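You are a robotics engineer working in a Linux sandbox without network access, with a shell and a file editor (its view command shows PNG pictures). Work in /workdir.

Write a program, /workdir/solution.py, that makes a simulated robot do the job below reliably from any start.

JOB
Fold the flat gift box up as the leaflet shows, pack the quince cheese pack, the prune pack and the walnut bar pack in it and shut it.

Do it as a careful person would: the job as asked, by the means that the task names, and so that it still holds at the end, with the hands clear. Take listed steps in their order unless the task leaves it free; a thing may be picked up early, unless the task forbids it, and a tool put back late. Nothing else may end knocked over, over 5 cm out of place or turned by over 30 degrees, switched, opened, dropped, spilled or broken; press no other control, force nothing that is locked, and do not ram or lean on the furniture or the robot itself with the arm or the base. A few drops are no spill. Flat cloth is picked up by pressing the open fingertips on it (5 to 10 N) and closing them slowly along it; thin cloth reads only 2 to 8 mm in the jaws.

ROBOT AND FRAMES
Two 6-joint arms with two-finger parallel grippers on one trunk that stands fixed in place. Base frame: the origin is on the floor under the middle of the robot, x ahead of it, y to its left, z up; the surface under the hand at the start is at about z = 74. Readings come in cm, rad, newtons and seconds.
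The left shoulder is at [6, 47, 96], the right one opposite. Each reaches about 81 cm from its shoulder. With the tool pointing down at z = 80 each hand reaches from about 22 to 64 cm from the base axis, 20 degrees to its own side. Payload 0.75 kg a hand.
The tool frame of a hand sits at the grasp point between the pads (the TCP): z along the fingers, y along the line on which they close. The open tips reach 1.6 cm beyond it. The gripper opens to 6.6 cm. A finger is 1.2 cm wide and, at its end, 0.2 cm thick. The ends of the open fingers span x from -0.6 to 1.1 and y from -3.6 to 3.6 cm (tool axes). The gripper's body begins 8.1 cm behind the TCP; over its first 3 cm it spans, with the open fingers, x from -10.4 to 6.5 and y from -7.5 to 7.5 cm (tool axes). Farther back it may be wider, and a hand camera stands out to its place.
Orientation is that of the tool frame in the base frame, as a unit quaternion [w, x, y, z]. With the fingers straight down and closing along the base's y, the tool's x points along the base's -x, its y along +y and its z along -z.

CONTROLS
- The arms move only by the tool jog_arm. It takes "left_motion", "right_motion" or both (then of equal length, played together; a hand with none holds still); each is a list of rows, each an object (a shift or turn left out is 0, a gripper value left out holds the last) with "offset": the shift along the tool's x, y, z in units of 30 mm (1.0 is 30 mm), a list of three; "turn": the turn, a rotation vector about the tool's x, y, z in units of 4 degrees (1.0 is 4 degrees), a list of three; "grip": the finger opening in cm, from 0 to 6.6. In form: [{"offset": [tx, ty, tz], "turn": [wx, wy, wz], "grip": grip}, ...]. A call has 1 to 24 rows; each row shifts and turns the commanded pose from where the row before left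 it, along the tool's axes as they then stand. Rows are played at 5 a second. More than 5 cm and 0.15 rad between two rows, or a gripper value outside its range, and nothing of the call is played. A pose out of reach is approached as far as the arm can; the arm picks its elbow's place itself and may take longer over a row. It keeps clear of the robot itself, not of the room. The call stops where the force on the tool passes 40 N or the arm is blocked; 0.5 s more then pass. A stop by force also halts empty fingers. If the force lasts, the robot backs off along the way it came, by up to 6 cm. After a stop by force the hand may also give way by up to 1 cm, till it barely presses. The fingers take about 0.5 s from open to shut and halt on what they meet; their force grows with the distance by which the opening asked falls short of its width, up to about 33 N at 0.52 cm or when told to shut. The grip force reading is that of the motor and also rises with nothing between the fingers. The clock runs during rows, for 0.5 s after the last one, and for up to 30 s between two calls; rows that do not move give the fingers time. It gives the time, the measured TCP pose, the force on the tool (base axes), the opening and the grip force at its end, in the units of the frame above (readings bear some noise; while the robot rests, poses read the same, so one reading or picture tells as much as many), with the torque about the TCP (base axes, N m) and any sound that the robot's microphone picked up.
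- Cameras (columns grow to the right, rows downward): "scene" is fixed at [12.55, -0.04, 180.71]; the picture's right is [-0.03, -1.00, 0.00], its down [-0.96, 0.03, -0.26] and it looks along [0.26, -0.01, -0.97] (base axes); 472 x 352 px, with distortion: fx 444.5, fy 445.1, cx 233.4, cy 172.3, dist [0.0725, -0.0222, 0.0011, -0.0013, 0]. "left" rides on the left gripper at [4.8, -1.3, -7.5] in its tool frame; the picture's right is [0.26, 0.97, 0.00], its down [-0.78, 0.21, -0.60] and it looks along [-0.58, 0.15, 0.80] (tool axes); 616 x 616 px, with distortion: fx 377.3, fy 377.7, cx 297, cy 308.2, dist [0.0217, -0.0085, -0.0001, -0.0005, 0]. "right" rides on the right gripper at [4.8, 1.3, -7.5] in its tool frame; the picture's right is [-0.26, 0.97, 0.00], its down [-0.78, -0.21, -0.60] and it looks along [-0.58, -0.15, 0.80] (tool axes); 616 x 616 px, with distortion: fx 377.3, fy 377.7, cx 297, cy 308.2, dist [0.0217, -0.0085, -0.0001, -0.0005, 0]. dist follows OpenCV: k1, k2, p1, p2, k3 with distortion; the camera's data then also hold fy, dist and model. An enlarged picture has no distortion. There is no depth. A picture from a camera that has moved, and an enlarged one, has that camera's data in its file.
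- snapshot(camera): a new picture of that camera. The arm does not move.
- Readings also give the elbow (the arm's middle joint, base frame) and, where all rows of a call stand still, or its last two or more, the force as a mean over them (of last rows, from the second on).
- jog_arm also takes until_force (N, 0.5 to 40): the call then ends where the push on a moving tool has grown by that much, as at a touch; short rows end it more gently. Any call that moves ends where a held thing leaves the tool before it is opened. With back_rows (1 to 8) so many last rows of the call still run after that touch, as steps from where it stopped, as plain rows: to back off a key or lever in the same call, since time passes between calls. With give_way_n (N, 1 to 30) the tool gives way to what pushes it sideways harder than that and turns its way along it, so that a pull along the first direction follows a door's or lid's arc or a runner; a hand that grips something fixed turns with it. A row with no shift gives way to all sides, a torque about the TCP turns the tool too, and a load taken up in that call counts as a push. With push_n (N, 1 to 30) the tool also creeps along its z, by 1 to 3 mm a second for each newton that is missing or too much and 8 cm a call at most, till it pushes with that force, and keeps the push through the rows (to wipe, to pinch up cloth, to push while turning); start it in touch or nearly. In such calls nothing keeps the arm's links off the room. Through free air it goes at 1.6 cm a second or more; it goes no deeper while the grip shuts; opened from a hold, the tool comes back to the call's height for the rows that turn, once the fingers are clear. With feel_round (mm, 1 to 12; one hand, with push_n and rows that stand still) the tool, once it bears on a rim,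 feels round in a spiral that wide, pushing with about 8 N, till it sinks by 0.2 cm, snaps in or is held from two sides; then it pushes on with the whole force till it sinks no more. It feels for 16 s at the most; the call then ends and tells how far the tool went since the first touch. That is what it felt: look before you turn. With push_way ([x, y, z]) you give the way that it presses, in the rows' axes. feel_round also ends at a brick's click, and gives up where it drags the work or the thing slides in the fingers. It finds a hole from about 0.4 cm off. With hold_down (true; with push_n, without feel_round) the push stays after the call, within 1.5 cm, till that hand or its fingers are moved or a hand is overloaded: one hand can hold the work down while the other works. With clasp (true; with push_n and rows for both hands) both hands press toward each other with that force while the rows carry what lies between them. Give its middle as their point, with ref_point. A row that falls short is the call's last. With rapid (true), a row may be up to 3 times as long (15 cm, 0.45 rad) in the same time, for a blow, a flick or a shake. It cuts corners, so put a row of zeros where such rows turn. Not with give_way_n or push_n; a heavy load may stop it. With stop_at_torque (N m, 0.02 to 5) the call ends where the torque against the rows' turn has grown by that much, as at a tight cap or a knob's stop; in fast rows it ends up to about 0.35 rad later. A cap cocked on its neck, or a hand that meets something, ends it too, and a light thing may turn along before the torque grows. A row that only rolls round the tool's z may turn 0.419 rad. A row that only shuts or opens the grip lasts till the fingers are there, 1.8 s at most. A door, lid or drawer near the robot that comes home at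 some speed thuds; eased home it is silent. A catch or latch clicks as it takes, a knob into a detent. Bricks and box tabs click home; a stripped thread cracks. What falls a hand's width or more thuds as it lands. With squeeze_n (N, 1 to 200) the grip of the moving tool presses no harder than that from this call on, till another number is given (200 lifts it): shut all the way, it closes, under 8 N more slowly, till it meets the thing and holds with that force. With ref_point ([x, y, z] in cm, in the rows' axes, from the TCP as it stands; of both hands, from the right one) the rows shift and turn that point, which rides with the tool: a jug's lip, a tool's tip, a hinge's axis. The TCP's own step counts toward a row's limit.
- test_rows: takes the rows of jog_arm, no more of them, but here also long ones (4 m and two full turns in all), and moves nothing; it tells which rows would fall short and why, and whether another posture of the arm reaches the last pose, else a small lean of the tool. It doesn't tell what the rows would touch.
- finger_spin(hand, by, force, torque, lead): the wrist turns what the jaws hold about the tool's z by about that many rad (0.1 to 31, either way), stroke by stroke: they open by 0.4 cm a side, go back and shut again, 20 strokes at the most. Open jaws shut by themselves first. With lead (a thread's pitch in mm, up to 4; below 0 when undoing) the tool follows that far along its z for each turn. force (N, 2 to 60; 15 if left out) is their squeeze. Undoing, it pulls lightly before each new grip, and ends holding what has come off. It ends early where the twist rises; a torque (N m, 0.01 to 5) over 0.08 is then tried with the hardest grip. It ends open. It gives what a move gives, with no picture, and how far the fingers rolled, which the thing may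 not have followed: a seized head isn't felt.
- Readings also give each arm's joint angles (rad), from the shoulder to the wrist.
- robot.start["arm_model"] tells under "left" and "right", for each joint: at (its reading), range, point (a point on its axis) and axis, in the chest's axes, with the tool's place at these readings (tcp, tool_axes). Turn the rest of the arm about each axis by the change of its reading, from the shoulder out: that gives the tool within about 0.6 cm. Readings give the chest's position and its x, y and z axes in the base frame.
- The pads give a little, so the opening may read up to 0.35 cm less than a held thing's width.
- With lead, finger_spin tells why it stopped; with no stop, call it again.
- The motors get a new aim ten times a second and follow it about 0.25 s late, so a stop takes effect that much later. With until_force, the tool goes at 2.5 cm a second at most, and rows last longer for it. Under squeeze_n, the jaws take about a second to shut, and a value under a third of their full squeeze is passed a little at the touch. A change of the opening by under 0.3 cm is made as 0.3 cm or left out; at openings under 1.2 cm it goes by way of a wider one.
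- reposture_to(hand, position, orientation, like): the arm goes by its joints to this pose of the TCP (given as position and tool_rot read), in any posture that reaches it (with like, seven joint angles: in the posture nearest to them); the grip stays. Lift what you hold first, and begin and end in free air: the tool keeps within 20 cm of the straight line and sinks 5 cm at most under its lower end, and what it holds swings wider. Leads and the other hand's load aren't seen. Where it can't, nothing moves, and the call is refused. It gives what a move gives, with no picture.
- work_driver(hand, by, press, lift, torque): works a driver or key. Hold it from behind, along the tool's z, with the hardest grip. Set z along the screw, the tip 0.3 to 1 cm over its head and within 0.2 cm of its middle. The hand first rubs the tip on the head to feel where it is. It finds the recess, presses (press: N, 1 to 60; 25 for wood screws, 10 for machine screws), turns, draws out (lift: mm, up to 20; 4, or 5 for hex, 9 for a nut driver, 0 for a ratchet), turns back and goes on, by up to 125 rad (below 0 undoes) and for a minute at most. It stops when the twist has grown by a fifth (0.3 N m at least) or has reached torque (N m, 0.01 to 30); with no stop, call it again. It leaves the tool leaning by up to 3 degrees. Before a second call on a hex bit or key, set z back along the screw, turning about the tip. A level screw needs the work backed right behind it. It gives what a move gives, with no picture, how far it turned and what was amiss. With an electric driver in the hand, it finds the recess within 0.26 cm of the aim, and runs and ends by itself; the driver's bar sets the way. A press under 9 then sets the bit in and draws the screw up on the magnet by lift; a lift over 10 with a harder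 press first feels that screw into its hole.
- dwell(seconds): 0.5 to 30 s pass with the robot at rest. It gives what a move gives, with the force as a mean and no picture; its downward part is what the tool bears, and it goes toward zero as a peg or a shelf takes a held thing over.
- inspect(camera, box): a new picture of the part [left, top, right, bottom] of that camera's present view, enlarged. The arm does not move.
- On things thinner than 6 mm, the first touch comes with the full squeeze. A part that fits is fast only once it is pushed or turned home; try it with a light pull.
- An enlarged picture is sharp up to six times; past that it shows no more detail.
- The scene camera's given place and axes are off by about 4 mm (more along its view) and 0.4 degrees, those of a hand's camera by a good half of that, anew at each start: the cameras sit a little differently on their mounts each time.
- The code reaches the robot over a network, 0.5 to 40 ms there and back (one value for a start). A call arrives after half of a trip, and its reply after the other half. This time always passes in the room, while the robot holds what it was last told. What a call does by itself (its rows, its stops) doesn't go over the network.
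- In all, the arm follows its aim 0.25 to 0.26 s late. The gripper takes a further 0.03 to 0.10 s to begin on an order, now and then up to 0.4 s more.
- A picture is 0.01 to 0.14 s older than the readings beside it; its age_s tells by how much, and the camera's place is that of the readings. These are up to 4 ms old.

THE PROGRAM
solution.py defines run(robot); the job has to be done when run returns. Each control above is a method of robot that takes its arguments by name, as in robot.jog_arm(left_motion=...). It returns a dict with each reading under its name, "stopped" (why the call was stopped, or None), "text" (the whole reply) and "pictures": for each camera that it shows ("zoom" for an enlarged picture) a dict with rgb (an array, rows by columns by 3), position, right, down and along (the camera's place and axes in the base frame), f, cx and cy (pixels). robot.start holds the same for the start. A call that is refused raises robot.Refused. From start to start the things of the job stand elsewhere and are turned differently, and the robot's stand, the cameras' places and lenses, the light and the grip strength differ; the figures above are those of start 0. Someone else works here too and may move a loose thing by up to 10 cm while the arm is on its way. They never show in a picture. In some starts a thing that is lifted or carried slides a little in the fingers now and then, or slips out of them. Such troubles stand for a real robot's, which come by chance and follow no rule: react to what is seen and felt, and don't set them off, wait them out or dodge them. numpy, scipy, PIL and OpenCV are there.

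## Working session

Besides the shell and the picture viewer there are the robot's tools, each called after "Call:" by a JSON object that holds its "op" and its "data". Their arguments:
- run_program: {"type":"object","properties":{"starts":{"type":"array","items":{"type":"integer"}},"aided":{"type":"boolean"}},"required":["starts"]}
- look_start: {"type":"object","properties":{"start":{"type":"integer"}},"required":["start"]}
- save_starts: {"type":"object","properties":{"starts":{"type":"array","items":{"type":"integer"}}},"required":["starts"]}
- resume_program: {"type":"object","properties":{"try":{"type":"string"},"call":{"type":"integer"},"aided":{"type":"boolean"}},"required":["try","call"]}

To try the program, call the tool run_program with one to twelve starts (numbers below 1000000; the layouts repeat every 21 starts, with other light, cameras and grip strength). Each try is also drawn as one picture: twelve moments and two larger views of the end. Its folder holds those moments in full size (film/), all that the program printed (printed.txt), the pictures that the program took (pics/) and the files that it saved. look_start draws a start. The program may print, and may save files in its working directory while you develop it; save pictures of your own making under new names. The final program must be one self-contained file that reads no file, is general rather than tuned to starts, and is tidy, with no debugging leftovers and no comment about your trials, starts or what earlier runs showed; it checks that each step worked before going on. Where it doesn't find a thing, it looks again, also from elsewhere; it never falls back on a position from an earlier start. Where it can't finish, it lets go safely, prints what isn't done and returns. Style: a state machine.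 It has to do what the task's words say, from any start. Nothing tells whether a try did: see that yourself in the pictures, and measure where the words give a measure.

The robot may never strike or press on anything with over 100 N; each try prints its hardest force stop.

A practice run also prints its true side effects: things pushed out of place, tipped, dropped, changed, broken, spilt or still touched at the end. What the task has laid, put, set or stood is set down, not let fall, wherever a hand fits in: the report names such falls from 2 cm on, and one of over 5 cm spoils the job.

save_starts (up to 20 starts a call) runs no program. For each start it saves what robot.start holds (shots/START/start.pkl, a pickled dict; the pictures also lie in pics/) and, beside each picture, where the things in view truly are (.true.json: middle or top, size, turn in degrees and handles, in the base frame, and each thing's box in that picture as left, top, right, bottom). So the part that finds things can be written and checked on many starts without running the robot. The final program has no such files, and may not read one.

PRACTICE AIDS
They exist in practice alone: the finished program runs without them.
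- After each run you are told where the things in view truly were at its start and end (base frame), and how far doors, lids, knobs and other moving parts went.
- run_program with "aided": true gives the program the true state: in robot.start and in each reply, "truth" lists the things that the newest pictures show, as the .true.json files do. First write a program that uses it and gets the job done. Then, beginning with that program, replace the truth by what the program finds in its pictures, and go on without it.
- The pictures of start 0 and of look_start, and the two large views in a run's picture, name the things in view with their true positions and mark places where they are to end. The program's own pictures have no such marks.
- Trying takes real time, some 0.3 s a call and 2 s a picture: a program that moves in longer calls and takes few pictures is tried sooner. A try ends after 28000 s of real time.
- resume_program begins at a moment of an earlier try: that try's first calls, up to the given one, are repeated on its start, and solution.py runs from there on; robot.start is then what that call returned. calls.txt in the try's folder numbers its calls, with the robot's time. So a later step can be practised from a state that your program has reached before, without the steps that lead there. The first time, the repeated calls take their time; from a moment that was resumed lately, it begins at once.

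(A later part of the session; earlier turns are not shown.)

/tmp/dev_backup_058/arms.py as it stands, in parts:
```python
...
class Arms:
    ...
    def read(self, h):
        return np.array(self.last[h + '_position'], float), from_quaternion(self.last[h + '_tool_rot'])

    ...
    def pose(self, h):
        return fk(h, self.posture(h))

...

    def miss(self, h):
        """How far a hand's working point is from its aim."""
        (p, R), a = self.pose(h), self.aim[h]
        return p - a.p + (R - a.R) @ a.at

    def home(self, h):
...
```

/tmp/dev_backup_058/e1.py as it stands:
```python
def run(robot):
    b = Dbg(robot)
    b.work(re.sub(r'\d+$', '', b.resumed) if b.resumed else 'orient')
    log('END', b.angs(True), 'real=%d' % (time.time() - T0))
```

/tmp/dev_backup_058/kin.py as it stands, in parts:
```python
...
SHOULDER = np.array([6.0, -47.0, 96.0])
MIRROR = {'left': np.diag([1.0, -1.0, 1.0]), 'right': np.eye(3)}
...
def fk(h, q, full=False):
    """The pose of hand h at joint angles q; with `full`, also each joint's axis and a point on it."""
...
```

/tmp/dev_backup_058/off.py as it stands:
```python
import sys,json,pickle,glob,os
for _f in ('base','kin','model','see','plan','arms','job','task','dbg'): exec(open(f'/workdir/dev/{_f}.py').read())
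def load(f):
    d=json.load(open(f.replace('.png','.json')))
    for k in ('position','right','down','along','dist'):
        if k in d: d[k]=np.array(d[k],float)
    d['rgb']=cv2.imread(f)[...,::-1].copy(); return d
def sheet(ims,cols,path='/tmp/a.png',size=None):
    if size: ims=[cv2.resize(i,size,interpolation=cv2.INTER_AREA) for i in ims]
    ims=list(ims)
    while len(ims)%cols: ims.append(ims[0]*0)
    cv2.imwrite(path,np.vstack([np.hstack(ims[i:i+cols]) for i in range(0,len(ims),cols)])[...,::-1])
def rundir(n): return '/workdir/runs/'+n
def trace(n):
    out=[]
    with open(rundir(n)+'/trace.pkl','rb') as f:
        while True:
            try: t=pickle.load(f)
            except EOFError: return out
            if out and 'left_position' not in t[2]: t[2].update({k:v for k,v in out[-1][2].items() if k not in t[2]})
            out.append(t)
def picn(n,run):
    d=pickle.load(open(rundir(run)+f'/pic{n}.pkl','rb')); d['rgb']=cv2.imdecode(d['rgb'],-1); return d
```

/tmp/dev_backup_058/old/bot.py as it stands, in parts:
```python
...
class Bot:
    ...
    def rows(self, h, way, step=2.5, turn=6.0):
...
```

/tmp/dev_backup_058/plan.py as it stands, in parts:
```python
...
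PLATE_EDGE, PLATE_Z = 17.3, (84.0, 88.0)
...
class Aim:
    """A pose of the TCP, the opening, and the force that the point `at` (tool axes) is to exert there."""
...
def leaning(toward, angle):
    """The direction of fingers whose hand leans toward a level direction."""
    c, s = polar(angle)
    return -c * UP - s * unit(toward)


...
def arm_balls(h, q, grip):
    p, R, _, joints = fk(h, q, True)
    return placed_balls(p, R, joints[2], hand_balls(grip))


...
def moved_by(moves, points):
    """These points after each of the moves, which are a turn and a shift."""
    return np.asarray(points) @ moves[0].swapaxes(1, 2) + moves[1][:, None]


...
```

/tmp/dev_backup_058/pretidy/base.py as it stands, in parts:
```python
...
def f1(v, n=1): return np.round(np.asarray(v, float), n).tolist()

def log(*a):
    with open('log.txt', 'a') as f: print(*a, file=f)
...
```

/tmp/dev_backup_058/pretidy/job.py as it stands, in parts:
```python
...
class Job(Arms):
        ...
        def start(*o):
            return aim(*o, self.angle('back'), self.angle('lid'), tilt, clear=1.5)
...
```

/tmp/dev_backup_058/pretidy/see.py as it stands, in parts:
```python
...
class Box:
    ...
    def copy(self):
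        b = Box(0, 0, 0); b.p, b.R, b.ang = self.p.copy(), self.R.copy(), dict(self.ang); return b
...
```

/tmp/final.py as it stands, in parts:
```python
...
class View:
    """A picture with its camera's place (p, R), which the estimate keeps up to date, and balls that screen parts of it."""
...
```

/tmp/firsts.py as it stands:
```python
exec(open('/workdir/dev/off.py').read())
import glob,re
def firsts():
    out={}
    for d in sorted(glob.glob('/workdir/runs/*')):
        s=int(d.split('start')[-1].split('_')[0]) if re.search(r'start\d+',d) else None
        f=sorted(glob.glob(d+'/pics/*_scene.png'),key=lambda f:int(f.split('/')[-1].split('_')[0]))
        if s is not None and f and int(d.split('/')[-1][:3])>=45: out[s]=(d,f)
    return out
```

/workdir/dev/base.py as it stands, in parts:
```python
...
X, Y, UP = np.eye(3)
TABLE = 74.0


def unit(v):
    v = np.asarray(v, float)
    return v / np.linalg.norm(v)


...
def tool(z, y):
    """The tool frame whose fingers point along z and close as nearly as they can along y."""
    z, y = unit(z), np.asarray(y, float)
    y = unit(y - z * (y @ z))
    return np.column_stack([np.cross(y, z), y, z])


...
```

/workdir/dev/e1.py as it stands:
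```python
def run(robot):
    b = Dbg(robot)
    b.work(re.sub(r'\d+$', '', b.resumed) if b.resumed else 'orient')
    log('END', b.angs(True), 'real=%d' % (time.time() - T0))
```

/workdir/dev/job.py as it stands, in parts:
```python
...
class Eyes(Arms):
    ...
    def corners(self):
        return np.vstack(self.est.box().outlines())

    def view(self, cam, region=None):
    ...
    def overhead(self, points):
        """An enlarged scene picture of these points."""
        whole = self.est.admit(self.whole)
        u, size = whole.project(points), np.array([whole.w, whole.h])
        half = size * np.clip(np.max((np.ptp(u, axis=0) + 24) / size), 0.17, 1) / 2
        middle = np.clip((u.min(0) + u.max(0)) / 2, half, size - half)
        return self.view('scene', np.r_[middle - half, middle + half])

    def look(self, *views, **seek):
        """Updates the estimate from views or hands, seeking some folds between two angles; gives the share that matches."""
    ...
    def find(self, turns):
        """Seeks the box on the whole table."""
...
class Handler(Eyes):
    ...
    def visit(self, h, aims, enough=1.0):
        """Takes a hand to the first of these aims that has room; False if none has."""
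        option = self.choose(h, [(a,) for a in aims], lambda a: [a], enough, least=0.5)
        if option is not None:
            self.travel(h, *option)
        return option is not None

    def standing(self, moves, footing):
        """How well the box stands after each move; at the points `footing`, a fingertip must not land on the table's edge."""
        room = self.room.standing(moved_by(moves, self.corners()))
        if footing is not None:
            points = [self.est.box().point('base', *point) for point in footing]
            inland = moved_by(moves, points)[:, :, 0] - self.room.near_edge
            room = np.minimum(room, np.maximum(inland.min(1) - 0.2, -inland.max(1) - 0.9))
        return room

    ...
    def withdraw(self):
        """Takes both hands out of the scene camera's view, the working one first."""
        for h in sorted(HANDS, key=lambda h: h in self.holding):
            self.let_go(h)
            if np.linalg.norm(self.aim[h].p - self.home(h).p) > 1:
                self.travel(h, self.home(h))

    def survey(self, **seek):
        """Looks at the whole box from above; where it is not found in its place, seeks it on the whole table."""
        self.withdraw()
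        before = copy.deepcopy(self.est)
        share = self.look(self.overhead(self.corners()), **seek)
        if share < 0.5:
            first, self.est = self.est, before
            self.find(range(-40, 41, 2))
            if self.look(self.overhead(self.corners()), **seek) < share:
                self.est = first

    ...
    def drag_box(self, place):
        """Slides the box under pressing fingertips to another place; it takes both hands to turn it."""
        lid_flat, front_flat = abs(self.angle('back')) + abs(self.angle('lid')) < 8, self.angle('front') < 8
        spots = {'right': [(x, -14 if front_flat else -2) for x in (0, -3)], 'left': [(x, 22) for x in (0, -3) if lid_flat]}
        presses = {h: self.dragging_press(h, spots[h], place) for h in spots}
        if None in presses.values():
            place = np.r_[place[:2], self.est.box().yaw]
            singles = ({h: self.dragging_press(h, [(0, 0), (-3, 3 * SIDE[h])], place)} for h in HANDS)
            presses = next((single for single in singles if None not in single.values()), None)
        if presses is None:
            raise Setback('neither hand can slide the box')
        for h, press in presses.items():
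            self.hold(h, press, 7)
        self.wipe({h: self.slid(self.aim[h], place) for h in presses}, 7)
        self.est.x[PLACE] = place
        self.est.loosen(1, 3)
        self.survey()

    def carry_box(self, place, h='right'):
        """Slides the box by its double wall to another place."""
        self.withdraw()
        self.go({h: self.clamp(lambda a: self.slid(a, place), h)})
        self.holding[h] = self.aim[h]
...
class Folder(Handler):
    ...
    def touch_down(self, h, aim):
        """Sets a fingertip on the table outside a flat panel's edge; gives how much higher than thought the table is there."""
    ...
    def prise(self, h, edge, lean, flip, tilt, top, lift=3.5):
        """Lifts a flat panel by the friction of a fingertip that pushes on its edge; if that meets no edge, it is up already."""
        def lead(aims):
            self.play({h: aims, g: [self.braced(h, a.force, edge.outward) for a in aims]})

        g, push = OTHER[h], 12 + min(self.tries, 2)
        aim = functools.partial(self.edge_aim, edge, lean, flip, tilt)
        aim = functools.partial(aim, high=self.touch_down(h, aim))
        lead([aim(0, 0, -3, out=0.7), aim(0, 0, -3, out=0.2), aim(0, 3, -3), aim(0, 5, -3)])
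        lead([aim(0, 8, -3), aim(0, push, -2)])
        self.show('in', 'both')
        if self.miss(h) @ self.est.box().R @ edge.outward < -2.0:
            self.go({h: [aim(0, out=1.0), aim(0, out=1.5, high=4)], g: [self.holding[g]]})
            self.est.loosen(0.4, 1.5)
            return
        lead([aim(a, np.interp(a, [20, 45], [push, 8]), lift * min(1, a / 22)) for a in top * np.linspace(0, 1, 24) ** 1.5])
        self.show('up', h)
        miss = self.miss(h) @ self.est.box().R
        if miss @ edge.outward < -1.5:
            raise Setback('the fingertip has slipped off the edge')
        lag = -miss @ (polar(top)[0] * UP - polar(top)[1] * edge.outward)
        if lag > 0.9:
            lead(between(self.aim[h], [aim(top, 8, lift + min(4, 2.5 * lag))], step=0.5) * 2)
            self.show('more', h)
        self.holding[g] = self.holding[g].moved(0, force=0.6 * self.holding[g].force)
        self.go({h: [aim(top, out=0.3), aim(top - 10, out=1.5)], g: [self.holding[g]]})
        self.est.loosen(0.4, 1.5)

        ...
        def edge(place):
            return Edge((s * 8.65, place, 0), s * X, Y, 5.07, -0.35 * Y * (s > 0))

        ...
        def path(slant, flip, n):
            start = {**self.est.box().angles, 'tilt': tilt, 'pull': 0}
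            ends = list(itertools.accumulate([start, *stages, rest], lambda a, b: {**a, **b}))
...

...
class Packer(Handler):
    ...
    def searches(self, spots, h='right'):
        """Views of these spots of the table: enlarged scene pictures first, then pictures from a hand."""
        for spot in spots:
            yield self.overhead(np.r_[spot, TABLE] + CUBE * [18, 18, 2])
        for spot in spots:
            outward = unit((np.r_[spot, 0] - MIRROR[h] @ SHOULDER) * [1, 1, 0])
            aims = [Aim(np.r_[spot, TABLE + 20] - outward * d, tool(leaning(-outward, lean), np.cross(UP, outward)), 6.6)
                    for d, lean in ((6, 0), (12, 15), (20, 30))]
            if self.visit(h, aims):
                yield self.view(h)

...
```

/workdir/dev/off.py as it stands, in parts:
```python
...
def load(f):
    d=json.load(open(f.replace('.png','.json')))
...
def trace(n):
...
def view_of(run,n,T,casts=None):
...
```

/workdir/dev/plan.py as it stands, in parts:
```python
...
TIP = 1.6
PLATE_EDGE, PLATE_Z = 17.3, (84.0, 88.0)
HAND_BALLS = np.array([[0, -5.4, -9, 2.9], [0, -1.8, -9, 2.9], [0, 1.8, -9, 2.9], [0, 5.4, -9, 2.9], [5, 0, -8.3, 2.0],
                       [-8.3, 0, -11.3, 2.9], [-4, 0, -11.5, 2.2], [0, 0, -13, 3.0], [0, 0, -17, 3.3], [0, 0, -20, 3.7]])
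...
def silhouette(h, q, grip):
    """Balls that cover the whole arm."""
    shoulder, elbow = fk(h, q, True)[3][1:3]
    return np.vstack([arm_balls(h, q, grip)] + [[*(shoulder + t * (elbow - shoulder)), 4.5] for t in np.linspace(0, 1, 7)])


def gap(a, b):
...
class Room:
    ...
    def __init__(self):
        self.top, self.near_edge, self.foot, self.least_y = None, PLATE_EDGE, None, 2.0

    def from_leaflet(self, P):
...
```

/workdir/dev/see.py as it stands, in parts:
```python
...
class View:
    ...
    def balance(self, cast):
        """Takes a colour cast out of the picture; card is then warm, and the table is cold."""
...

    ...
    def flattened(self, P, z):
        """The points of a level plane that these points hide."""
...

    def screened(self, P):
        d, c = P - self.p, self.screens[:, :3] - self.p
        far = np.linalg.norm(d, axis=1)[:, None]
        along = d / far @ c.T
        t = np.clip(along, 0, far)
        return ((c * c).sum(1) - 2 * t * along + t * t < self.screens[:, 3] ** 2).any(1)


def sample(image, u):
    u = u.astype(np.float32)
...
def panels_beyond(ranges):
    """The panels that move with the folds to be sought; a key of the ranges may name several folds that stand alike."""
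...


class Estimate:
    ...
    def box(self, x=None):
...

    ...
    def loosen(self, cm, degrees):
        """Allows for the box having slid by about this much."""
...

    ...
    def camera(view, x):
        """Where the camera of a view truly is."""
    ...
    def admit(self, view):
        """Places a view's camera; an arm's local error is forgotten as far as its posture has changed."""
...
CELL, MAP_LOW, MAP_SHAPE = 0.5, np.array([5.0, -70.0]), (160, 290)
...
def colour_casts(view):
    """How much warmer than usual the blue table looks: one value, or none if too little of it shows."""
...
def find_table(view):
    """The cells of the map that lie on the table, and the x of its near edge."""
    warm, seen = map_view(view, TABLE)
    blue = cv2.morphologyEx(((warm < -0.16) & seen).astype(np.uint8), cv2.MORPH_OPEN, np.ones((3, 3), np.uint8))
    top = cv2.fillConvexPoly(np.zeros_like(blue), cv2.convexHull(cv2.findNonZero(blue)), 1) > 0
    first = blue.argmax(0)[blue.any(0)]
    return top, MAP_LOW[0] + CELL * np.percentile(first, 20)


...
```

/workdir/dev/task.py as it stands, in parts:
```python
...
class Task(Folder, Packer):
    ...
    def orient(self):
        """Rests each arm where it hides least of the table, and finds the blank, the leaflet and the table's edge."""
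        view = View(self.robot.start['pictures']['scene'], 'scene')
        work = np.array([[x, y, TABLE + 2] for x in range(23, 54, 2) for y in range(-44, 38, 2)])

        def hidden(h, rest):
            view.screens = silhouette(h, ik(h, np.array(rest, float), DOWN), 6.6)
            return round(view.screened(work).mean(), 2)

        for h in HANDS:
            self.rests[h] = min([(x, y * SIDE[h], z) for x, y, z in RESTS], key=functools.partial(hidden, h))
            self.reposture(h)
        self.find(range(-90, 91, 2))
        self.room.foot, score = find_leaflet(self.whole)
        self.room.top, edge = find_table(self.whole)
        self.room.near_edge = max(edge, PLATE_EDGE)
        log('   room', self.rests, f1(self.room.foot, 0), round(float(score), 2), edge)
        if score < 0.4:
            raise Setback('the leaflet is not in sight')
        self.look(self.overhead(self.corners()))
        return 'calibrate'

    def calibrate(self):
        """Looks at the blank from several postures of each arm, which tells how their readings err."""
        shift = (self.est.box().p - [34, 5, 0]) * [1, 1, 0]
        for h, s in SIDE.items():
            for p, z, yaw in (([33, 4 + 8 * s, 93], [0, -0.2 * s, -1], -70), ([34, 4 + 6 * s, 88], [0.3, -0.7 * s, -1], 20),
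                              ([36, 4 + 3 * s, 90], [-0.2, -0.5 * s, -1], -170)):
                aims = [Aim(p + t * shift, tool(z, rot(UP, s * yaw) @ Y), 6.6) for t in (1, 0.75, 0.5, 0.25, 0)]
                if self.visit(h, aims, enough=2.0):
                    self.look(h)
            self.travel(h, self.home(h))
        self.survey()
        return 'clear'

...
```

View /tmp/a.png

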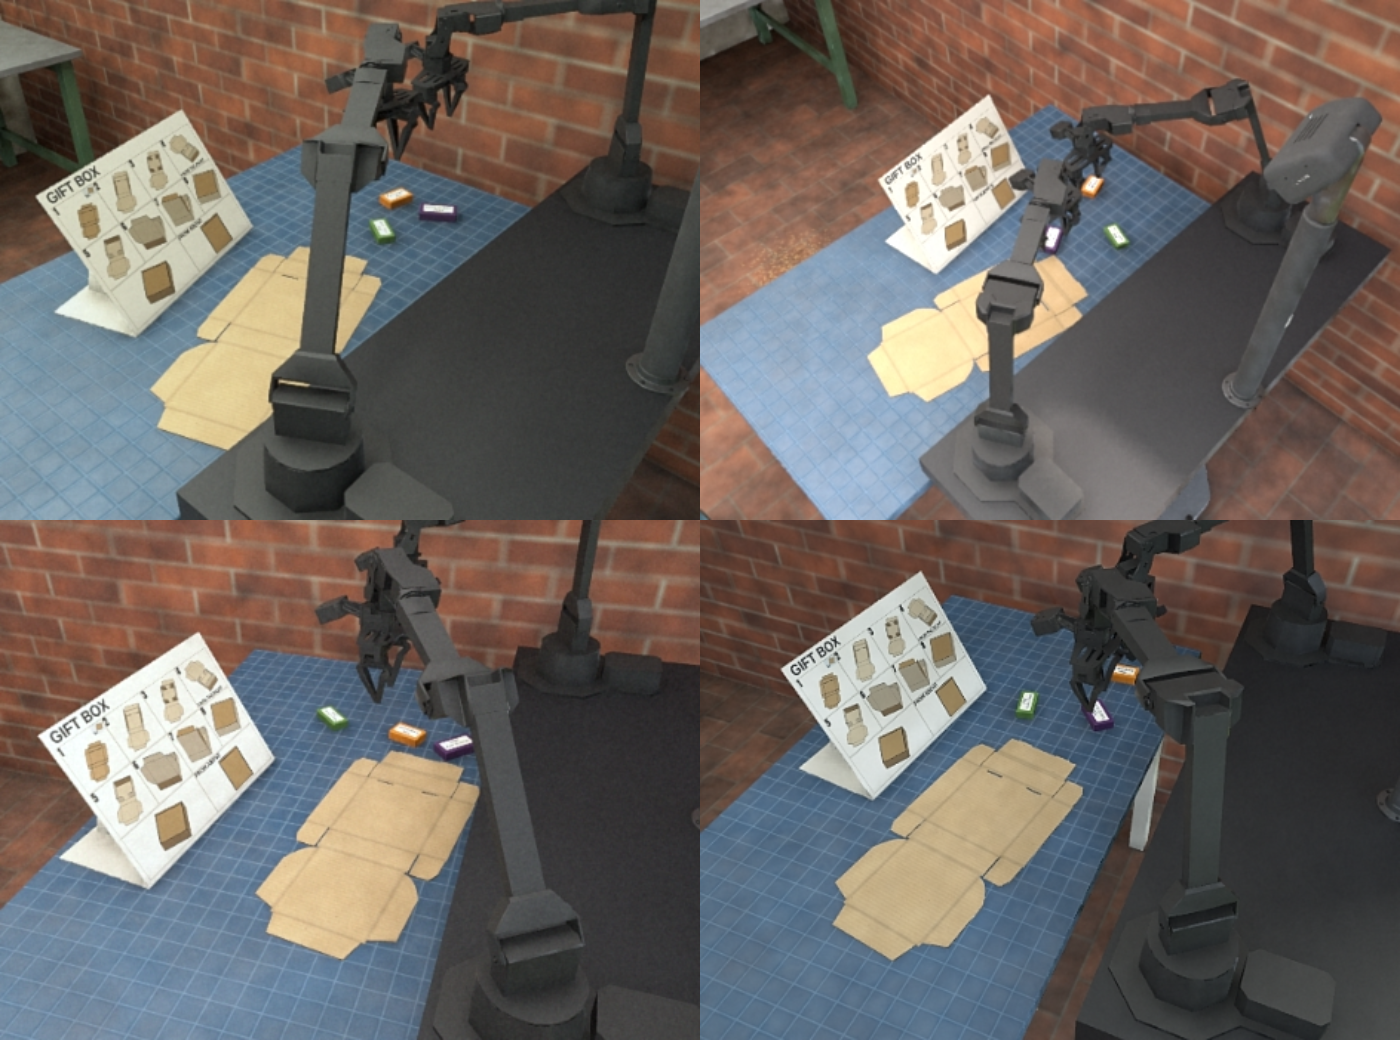

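```bash
cd /workdir/dev; python3 - <<'E'
import re
def sub(f,a,b,n=1):
    s=open(f).read(); assert s.count(a)==n,(f,a,s.count(a)); open(f,'w').write(s.replace(a,b))
sub('plan.py',"PLATE_EDGE, PLATE_Z = 17.3, (84.0, 88.0)\n","")
sub('base.py',"TABLE = 74.0\n","TABLE, PLATE_EDGE, PLATE_Z = 74.0, 17.3, (84.0, 88.0)\n")
sub('see.py','''    def screened(self, P):
        d, c = P - self.p, self.screens[:, :3] - self.p
        far = np.linalg.norm(d, axis=1)[:, None]
        along = d / far @ c.T
        t = np.clip(along, 0, far)
        return ((c * c).sum(1) - 2 * t * along + t * t < self.screens[:, 3] ** 2).any(1)
''','''    def screened(self, P):
        """Which points lie behind one of the balls, or behind the plate that carries the arms."""
        d, c = P - self.p, self.screens[:, :3] - self.p
        far = np.linalg.norm(d, axis=1)[:, None]
        along = d / far @ c.T
        t = np.clip(along, 0, far)
        hidden = ((c * c).sum(1) - 2 * t * along + t * t < self.screens[:, 3] ** 2).any(1)
        return hidden | (self.cam == 'scene') & (self.flattened(P, PLATE_Z[1])[:, 0] < PLATE_EDGE)
''')
sub('see.py','''    first = blue.argmax(0)[blue.any(0)]
    return top, MAP_LOW[0] + CELL * np.percentile(first, 20)
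''','''    rows = int(np.percentile(blue.argmax(0)[blue.any(0)], 20)) + np.arange(-5, 2)
    fall = np.diff(np.percentile(warm[rows, 60:220], 25, axis=1))
    return top, MAP_LOW[0] + CELL * np.average(rows[1:] - 0.5, weights=fall ** 2 + 1e-9)
''')
sub('plan.py','''    shoulder, elbow = fk(h, q, True)[3][1:3]
    return np.vstack([arm_balls(h, q, grip)] + [[*(shoulder + t * (elbow - shoulder)), 4.5] for t in np.linspace(0, 1, 7)])
''','''    shoulder, elbow = fk(h, q, True)[3][1:3]
    upper = [[*(shoulder + t * (elbow - shoulder)), 4.5] for t in np.linspace(0, 1, 7)]
    return np.vstack([arm_balls(h, q, grip), upper, [*(shoulder - 5 * UP), 6.5]])
''')
sub('plan.py',"        self.top, self.near_edge, self.foot, self.least_y = None, PLATE_EDGE, None, 2.0\n",
 "        self.top, self.near_edge, self.felt_edge, self.foot, self.least_y = None, PLATE_EDGE, None, None, 2.0\n")
sub('task.py','''        """Rests each arm where it hides least of the table, and finds the blank, the leaflet and the table's edge."""''',
 '''        """Rests each arm where it hides least of the table, and finds the blank and the leaflet."""''')
sub('task.py','''        self.room.top, edge = find_table(self.whole)
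        self.room.near_edge = max(edge, PLATE_EDGE)
        log('   room', self.rests, f1(self.room.foot, 0), round(float(score), 2), edge)
''','''        log('   room', self.rests, f1(self.room.foot, 0), round(float(score), 2))
''')
sub('task.py','''        """Looks at the blank from several postures of each arm, which tells how their readings err."""''',
 '''        """Looks at the blank from several postures of each arm, which tells how readings and cameras err; maps the table."""''')
sub('task.py','''        self.survey()
        return 'clear'
''','''        self.survey()
        self.room.top, edge = find_table(self.est.admit(self.whole))
        self.room.near_edge = max(edge, PLATE_EDGE)
        log('   edge', round(edge, 1))
        return 'clear'
''')
sub('job.py',"            inland = moved_by(moves, points)[:, :, 0] - self.room.near_edge\n",
 "            inland = moved_by(moves, points)[:, :, 0] - (self.room.felt_edge or self.room.near_edge)\n")
sub('job.py','''        aim = functools.partial(aim, high=self.touch_down(h, aim))
''','''        high = self.touch_down(h, aim)
        aim = functools.partial(aim, high=high)
''')
sub('job.py','''            self.est.loosen(0.4, 1.5)
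            return
        lead([aim(a, np.interp''','''            self.est.loosen(0.4, 1.5)
            return
        if high < -0.55 and edge.outward[0] < 0:
            self.room.felt_edge = self.fingertip(h)[0]
        lead([aim(a, np.interp''')
sub('job.py','''        """Lifts a flat panel by the friction of a fingertip that pushes on its edge; if that meets no edge, it is up already."""''',
'''        """Lifts a flat panel by the friction of a fingertip that pushes on its edge; if that meets no edge, it is up already.

        A fingertip that has sunk beside the table may meet the table's edge instead, so another try keeps away from there.
        """''')
sub('arms.py','''    def miss(self, h):
        """How far a hand's working point is from its aim."""
        (p, R), a = self.pose(h), self.aim[h]
        return p - a.p + (R - a.R) @ a.at
''','''    def fingertip(self, h):
        """Where a hand's working point is."""
        p, R = self.pose(h)
        return p + R @ self.aim[h].at

    def miss(self, h):
        """How far a hand's working point is from its aim."""
        a = self.aim[h]
        return self.fingertip(h) - a.p - a.R @ a.at
''')
sub('job.py','''    def standing(self, moves, footing):''','''    def peer(self, h, spot, height):
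        """Takes a hand to this height, where its camera shows a spot of the table; False if it has no room there."""
        outward = unit((np.r_[spot, 0] - MIRROR[h] @ SHOULDER) * [1, 1, 0])
        return self.visit(h, [Aim(np.r_[spot, height] - outward * d, tool(leaning(-outward, lean), np.cross(UP, outward)), 6.6)
                              for d, lean in ((6, 0), (12, 15), (20, 30))])

    def standing(self, moves, footing):''')
sub('job.py','''            outward = unit((np.r_[spot, 0] - MIRROR[h] @ SHOULDER) * [1, 1, 0])
            aims = [Aim(np.r_[spot, TABLE + 20] - outward * d, tool(leaning(-outward, lean), np.cross(UP, outward)), 6.6)
                    for d, lean in ((6, 0), (12, 15), (20, 30))]
            if self.visit(h, aims):
''','''            if self.peer(h, spot, TABLE + 20):
''')
sub('job.py','''    def survey(self, **seek):
        """Looks at the whole box from above; where it is not found in its place, seeks it on the whole table."""
        self.withdraw()
        before = copy.deepcopy(self.est)
        share = self.look(self.overhead(self.corners()), **seek)
        if share < 0.5:
            first, self.est = self.est, before
            self.find(range(-40, 41, 2))
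            if self.look(self.overhead(self.corners()), **seek) < share:
''','''    def outlook(self, seek, h='left'):
        """A view of the box from above and, where the robot itself hides the folds to be sought, one from a hand."""
        views, outlines = [self.overhead(self.corners())], self.est.box().outlines()
        sought = np.array([corner for k in panels_beyond(seek) for corner in outlines[k]])
        if seek: log('   hidden', list(seek), round(views[0].screened(sought).mean(), 2))
        if seek and views[0].screened(sought).mean() > 0.3:
            if self.peer(h, sought.mean(0)[:2], max(TABLE + 20, self.corners()[:, 2].max() + 8)):
                views.append(self.view(h))
                self.withdraw()
        return views

    def survey(self, **seek):
        """Looks at the whole box; where it is not found in its place, seeks it on the whole table."""
        self.withdraw()
        before = copy.deepcopy(self.est)
        share = self.look(*self.outlook(seek), **seek)
        if share < 0.5:
            first, self.est = self.est, before
            self.find(range(-40, 41, 2))
            if self.look(*self.outlook(seek), **seek) < share:
''')
E
grep -n "def \|^class " job.py | wc -l; sed -i 's/if seek and views\[0\].screened(sought).mean() > 0.3:/if seek and views[0].screened(sought).mean() > 0.3:/' job.py
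cat > /tmp/t3.py <<'E'
exec(open('/tmp/firsts.py').read())
F=firsts(); by={}
for d in sorted(glob.glob('/workdir/runs/0[56]*')):
    if not(re.search(r'start(\d+)$',d) and os.path.exists(d+'/trace.pkl') and os.path.exists(d+'/pic3.pkl')): continue
    run=d.split('/')[-1]; L=open(d+'/log.txt').read(); m=re.search(r'== clear n=(\d+)',L)
    if not m or int(run[:3]) not in (53,55,59,61,63): continue
    T=trace(run); x=T[int(m[1])+1][5]
    v,E=view_of(run,3,T); v.balance(np.median(colour_casts(v) or [0])); v.p,v.R=E.camera(v,x)
    s=int(run.split('start')[-1]); by.setdefault(s%21,[]).append((s,round(find_table(v)[1],1)))
for k in sorted(by): print(k,by[k])
E
python3 /tmp/t3.py | sed 's/np.float64//g'
```

```text
123
0 [(0, (20.5)), (21, (20.7)), (63, (19.8))]
1 [(64, (19.0))]
2 [(2, (19.6)), (23, (20.6)), (65, (19.3))]
3 [(3, (20.8)), (24, (20.0)), (45, (21.5)), (45, (21.3)), (66, (21.0))]
4 [(67, (18.1))]
5 [(68, (18.8))]
6 [(6, (20.9)), (27, (21.2)), (69, (20.5))]
7 [(70, (17.9))]
8 [(71, (28.1))]
9 [(9, (25.8)), (30, (25.7)), (72, (25.4))]
10 [(73, (20.7))]
11 [(53, (21.2)), (74, (21.1))]
12 [(12, (18.2)), (33, (19.1)), (54, (19.5))]
13 [(13, (19.6)), (34, (19.1)), (55, (18.2))]
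14 [(14, (18.3)), (35, (18.0)), (56, (20.1))]
15 [(15, (19.0)), (36, (19.4)), (57, (19.1))]
16 [(16, (25.3)), (37, (25.4)), (58, (25.3)), (79, (26.1))]
17 [(17, (19.0)), (38, (18.8)), (59, (18.8))]
18 [(60, (19.5))]
19 [(19, (18.4)), (40, (18.7)), (61, (18.5))]
20 [(62, (20.8))]
```

```bash
cd /workdir/dev; cat > /tmp/t6.py <<'E'
exec(open('/tmp/firsts.py').read())
F=firsts(); rows=[]
View.screened=lambda s,P: np.zeros(len(P),bool)
for s in (1,4,5,7,12,13,14,17,19,33,34,36,38,40,43,46,47,49,55,57,59,64,67,68,70,71,75,77,78,80,81,82,85):
    f=[x for x in F[s][1] if not x.endswith('000_scene.png')][0]
    v=View(load(f),'scene'); v.balance(np.median(colour_casts(v) or [0])); rows.append((s,v.p[0],v.p[2],find_table(v)[1]))
rows=np.array(rows)
def res(a): return rows[:,1]+(a[0]-rows[:,1])*(rows[:,2]-74)/(rows[:,2]-a[1])-rows[:,3]
r=least_squares(res,[17,86],loss='soft_l1',f_scale=0.4); print(r.x); print([(int(a[0]),round(a[1]),round(a[3],1),round(float(b),1)) for a,b in zip(rows.tolist(),r.fun)])
E
python3 /tmp/t6.py
```

```text
[17.98011596 81.59280739]
[(1, 8, 18.3, 0.4), (4, 5, 18.8, 0.1), (5, 10, 18.2, 0.4), (7, 17, 17.1, 1.0), (12, 17, 18.5, -0.4), (13, 4, 19.6, -0.5), (14, 10, 18.7, -0.2), (17, -1, 19.3, -0.2), (19, 10, 17.6, 1.2), (33, 4, 18.6, 0.5), (34, 0, 18.4, 0.6), (36, 3, 19.2, -0.0), (38, 7, 18.9, -0.0), (40, 7, 19.4, -0.5), (43, 3, 19.1, 0.2), (46, 0, 19.8, -0.8), (47, -15, 19.6, 0.3), (49, 5, 18.8, -0.0), (55, 18, 17.7, 0.2), (57, 5, 19.2, -0.1), (59, 7, 19.5, -0.7), (64, 8, 19.2, -0.4), (67, 11, 18.3, 0.1), (68, 4, 18.3, 0.8), (70, 13, 17.4, 0.9), (71, -37, 23.5, -0.0), (75, -2, 20.1, -0.5), (77, 3, 19.3, -0.2), (78, 7, 19.2, -0.4), (80, -43, 20.7, 0.6), (81, -3, 19.4, -0.2), (82, -7, 20.4, -0.9), (85, 11, 18.5, -0.0)]
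```

```bash
cd /workdir/dev; sed -i 's/self.flattened(P, PLATE_Z\[1\])/self.flattened(P, PLATE_Z[0])/' see.py; python3 /tmp/t3.py | sed 's/np.float64//g' | sed -n '9p;10p;17p'; ./mk e1.py
```

```text
8 [(71, (24.3))]
9 [(9, (25.8)), (30, (25.7)), (72, (25.4))]
16 [(16, (25.3)), (37, (25.4)), (58, (25.3)), (79, (26.1))]
```

Call:
{"op": "run_program", "data": {"starts": [71,79,80], "aided": true}}

```text
start 71: the program ran to its end; ended at 1226 s after 603 calls; force stops 0; side effects: none; picture: runs/064_start71/film.png
truly, at the start (base frame, cm): flat gift box middle [41.7, 14.9, 74.1], turned 19.0 degrees; quince cheese pack middle [51.5, -31.0, 75.1], turned -104.0 degrees; flat gift box inside top [41.7, 15.0, 74.3], turned 19.0 degrees; prune pack middle [39.8, -31.9, 75.1], turned -149.0 degrees; walnut bar pack middle [44.9, -17.0, 75.0], turned 144.0 degrees; flat gift box left front ear middle [34.9, 0.2, 74.1], turned to -0.0 degrees (shut 90.0, open 0.0); flat gift box left side middle [31.1, 11.3, 74.1], turned to 0.0 degrees (shut 90.0, open 0.0); flat gift box front wall middle [45.5, 3.8, 74.1], turned to -0.0 degrees (shut 90.0, open 0.0); flat gift box wall top middle [46.4, 1.0, 74.1], turned to -0.0 degrees (shut 90.0, open 0.0); flat gift box left back ear middle [27.4, 22.3, 74.1], turned to 0.0 degrees (shut 90.0, open 0.0); flat gift box inner wall middle [47.3, -1.7, 74.1], turned to 0.0 degrees (shut 90.0, open 0.0); flat gift box back wall middle [38.0, 26.0, 74.1], turned to -0.0 degrees (shut 90.0, open 0.0); flat gift box right front ear middle [56.1, 7.3, 74.1], turned to -0.0 degrees (shut 90.0, open 0.0); flat gift box right side middle [52.4, 18.5, 74.1], turned to 0.0 degrees (shut 90.0, open 0.0); flat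 gift box left lid wing middle [24.6, 33.6, 74.1], turned to 0.0 degrees (shut 90.0, open 0.0)
truly, at the end (base frame, cm): flat gift box middle [36.8, -7.2, 74.1], turned 3.0 degrees; flat gift box wall top middle [37.2, -16.0, 79.3], turned to 89.0 degrees (shut 90.0, open 0.0); flat gift box front wall middle [37.2, -16.4, 76.7], turned to 89.4 degrees (shut 90.0, open 0.0); flat gift box inner wall middle [37.2, -15.7, 76.7], turned to 90.2 degrees (shut 90.0, open 0.0); flat gift box lid flap middle [37.2, -15.2, 76.5], turned to 85.3 degrees (shut 90.0, open 0.0); flat gift box left back ear middle [30.5, 1.4, 76.7], turned to 89.5 degrees (shut 90.0, open 0.0); flat gift box back wall middle [36.3, 2.1, 76.7], turned to 87.7 degrees (shut 90.0, open 0.0); flat gift box left side middle [28.1, -7.6, 76.7], turned to 89.6 degrees (shut 90.0, open 0.0); flat gift box lid middle [36.7, -6.5, 78.9], turned to 94.5 degrees (shut 90.0, open 0.0); flat gift box left lid wing middle [28.7, -7.1, 76.9], turned to 93.9 degrees (shut 90.0, open 0.0); flat gift box right side middle [45.4, -6.8, 76.7], turned to 89.7 degrees (shut 90.0, open 0.0); flat gift box right lid wing middle [44.9, -6.4, 76.9], turned to 92.2 degrees (shut 90.0, open 0.0)
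truly, parts that move: flat gift box left front ear turns from 90 (shut) to 0 (open) degrees: -0 at the start, -36.3 to 150.7 on the way, 89.6 at the end; flat gift box left side turns from 90 (shut) to 0 (open) degrees: 0 at the start, 0 to 148.8 on the way, 89.6 at the end; flat gift box front wall turns from 90 (shut) to 0 (open) degrees: -0 at the start, -0.6 to 90.5 on the way, 89.4 at the end; flat gift box wall top turns from 90 (shut) to 0 (open) degrees: -0 at the start, -2.1 to 97.2 on the way, 89 at the end; flat gift box left back ear turns from 90 (shut) to 0 (open) degrees: 0 at the start, -36.3 to 156 on the way, 89.5 at the end; flat gift box inner wall turns from 90 (shut) to 0 (open) degrees: 0 at the start, -2.8 to 108.7 on the way, 90.2 at the end; flat gift box back wall turns from 90 (shut) to 0 (open) degrees: -0 at the start, -2.1 to 90.5 on the way, 87.7 at the end; flat gift box right front ear turns from 90 (shut) to 0 (open) degrees: -0 at the start, -30.8 to 151 on the way, 89.6 at the end
The box is folded, packed and shut.

start 79: the program ran to its end; ended at 1291 s after 607 calls; force stops 0; side effects: none; picture: runs/064_start79/film.png
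truly, at the start (base frame, cm): flat gift box middle [50.8, 21.3, 74.1], turned -9.0 degrees; quince cheese pack middle [40.8, -30.9, 75.1], turned -174.0 degrees; flat gift box inside top [50.8, 21.5, 74.3], turned -9.0 degrees; prune pack middle [41.0, -13.5, 75.1], turned 131.0 degrees; walnut bar pack middle [57.1, -10.8, 75.0], turned 104.0 degrees; flat gift box left front ear middle [37.9, 11.5, 74.1], turned to -0.0 degrees (shut 90.0, open 0.0); flat gift box left side middle [39.7, 23.1, 74.1], turned to 0.0 degrees (shut 90.0, open 0.0); flat gift box front wall middle [48.9, 9.7, 74.1], turned to -0.0 degrees (shut 90.0, open 0.0); flat gift box wall top middle [48.5, 6.9, 74.1], turned to -0.0 degrees (shut 90.0, open 0.0); flat gift box inner wall middle [48.0, 4.1, 74.1], turned to 0.0 degrees (shut 90.0, open 0.0); flat gift box left back ear middle [41.5, 34.6, 74.1], turned to 0.0 degrees (shut 90.0, open 0.0); flat gift box back wall middle [52.6, 32.9, 74.1], turned to -0.0 degrees (shut 90.0, open 0.0); flat gift box right front ear middle [60.0, 8.0, 74.1], turned to -0.0 degrees (shut 90.0, open 0.0); flat gift box right side middle [61.9, 19.6, 74.1], turned to 0.0 degrees (shut 90.0, open 0.0); flat gift box right back ear middle [63.7, 31.1, 74.1], turned to 0.0 degrees (shut 90.0, open 0.0); flat gift box left lid wing middle [44.3, 45.9, 74.1], turned to 0.0 degrees (shut 90.0, open 0.0)
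truly, at the end (base frame, cm): flat gift box middle [37.7, -6.2, 74.1], turned 1.0 degrees; flat gift box wall top middle [37.7, -15.1, 79.3], turned to 87.9 degrees (shut 90.0, open 0.0); flat gift box left front ear middle [32.0, -15.1, 76.7], turned to 89.6 degrees (shut 90.0, open 0.0); flat gift box front wall middle [37.7, -15.4, 76.7], turned to 89.4 degrees (shut 90.0, open 0.0); flat gift box inner wall middle [37.7, -14.7, 76.8], turned to 91.3 degrees (shut 90.0, open 0.0); flat gift box lid flap middle [37.7, -14.3, 76.9], turned to 86.9 degrees (shut 90.0, open 0.0); flat gift box lid middle [37.6, -5.5, 79.1], turned to 92.9 degrees (shut 90.0, open 0.0); flat gift box left side middle [29.0, -6.3, 76.7], turned to 89.6 degrees (shut 90.0, open 0.0); flat gift box left lid wing middle [29.4, -5.9, 77.1], turned to 90.1 degrees (shut 90.0, open 0.0)
truly, parts that move: flat gift box left front ear turns from 90 (shut) to 0 (open) degrees: -0 at the start, -39.5 to 150.5 on the way, 89.6 at the end; flat gift box left side turns from 90 (shut) to 0 (open) degrees: 0 at the start, 0 to 149.5 on the way, 89.6 at the end; flat gift box front wall turns from 90 (shut) to 0 (open) degrees: -0 at the start, -4.3 to 90.5 on the way, 89.4 at the end; flat gift box wall top turns from 90 (shut) to 0 (open) degrees: -0 at the start, -1.6 to 96.4 on the way, 87.9 at the end; flat gift box inner wall turns from 90 (shut) to 0 (open) degrees: 0 at the start, -2.2 to 110.7 on the way, 91.3 at the end; flat gift box left back ear turns from 90 (shut) to 0 (open) degrees: 0 at the start, -39.5 to 157.3 on the way, 89.7 at the end; flat gift box back wall turns from 90 (shut) to 0 (open) degrees: -0 at the start, -2.2 to 90.6 on the way, 87.9 at the end; flat gift box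 right front ear turns from 90 (shut) to 0 (open) degrees: -0 at the start, -27.9 to 150.2 on the way, 89.6 at the end
The box is folded, packed and shut.

start 80: the program ran to its end; ended at 1407 s after 678 calls; force stops 2, the hardest at 40 N; side effects: none; picture: runs/064_start80/film.png
truly, at the start (base frame, cm): flat gift box middle [37.3, 17.4, 74.1], turned -12.0 degrees; quince cheese pack middle [50.9, -29.9, 75.1], turned 108.0 degrees; flat gift box inside top [37.3, 17.6, 74.3], turned -12.0 degrees; prune pack middle [44.9, -6.6, 75.1], turned -62.0 degrees; walnut bar pack middle [33.0, -20.3, 75.0], turned 159.0 degrees; flat gift box inner wall middle [33.7, 0.3, 74.1], turned to 0.0 degrees (shut 90.0, open 0.0); flat gift box wall top middle [34.2, 3.1, 74.1], turned to -0.0 degrees (shut 90.0, open 0.0); flat gift box right front ear middle [45.8, 3.6, 74.1], turned to -0.0 degrees (shut 90.0, open 0.0); flat gift box front wall middle [34.8, 6.0, 74.1], turned to -0.0 degrees (shut 90.0, open 0.0); flat gift box left front ear middle [23.9, 8.2, 74.1], turned to -0.0 degrees (shut 90.0, open 0.0); flat gift box left side middle [26.3, 19.7, 74.1], turned to 0.0 degrees (shut 90.0, open 0.0); flat gift box left back ear middle [28.7, 31.2, 74.1], turned to 0.0 degrees (shut 90.0, open 0.0); flat gift box right side middle [48.2, 15.1, 74.1], turned to 0.0 degrees (shut 90.0, open 0.0); box leaflet middle [71.0, 3.5, 87.3], turned -83.0 degrees; flat gift box back wall middle [39.7, 28.9, 74.1], turned to -0.0 degrees (shut 90.0, open 0.0); flat gift box right back ear middle [50.6, 26.6, 74.1], turned to 0.0 degrees (shut 90.0, open 0.0)
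truly, at the end (base frame, cm): flat gift box wall top middle [37.4, -15.2, 79.3], turned to 89.1 degrees (shut 90.0, open 0.0); flat gift box front wall middle [37.4, -15.5, 76.7], turned to 89.4 degrees (shut 90.0, open 0.0); flat gift box inner wall middle [37.4, -14.8, 76.7], turned to 90.1 degrees (shut 90.0, open 0.0); flat gift box lid flap middle [37.4, -14.4, 76.7], turned to 87.0 degrees (shut 90.0, open 0.0); flat gift box lid middle [37.4, -5.7, 79.0], turned to 92.9 degrees (shut 90.0, open 0.0); flat gift box left side middle [28.7, -6.3, 76.7], turned to 89.4 degrees (shut 90.0, open 0.0); flat gift box left lid wing middle [29.2, -6.0, 77.0], turned to 91.4 degrees (shut 90.0, open 0.0)
truly, parts that move: flat gift box inner wall turns from 90 (shut) to 0 (open) degrees: 0 at the start, -4.1 to 111.6 on the way, 90.1 at the end; flat gift box wall top turns from 90 (shut) to 0 (open) degrees: -0 at the start, -0.6 to 96.3 on the way, 89.1 at the end; flat gift box right front ear turns from 90 (shut) to 0 (open) degrees: -0 at the start, -27.9 to 150.4 on the way, 89.6 at the end; flat gift box front wall turns from 90 (shut) to 0 (open) degrees: -0 at the start, -0.7 to 90.5 on the way, 89.4 at the end; flat gift box left front ear turns from 90 (shut) to 0 (open) degrees: -0 at the start, -32.2 to 151.1 on the way, 89.6 at the end; flat gift box left side turns from 90 (shut) to 0 (open) degrees: 0 at the start, 0 to 147.8 on the way, 89.4 at the end; flat gift box left back ear turns from 90 (shut) to 0 (open) degrees: 0 at the start, -32.1 to 156.1 on the way, 90.1 at the end; flat gift box right side turns from 90 (shut) to 0 (open) degrees: 0 at the start, 0 to 146.7 on the way, 89.4 at the end
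The box is folded, packed and shut.
```

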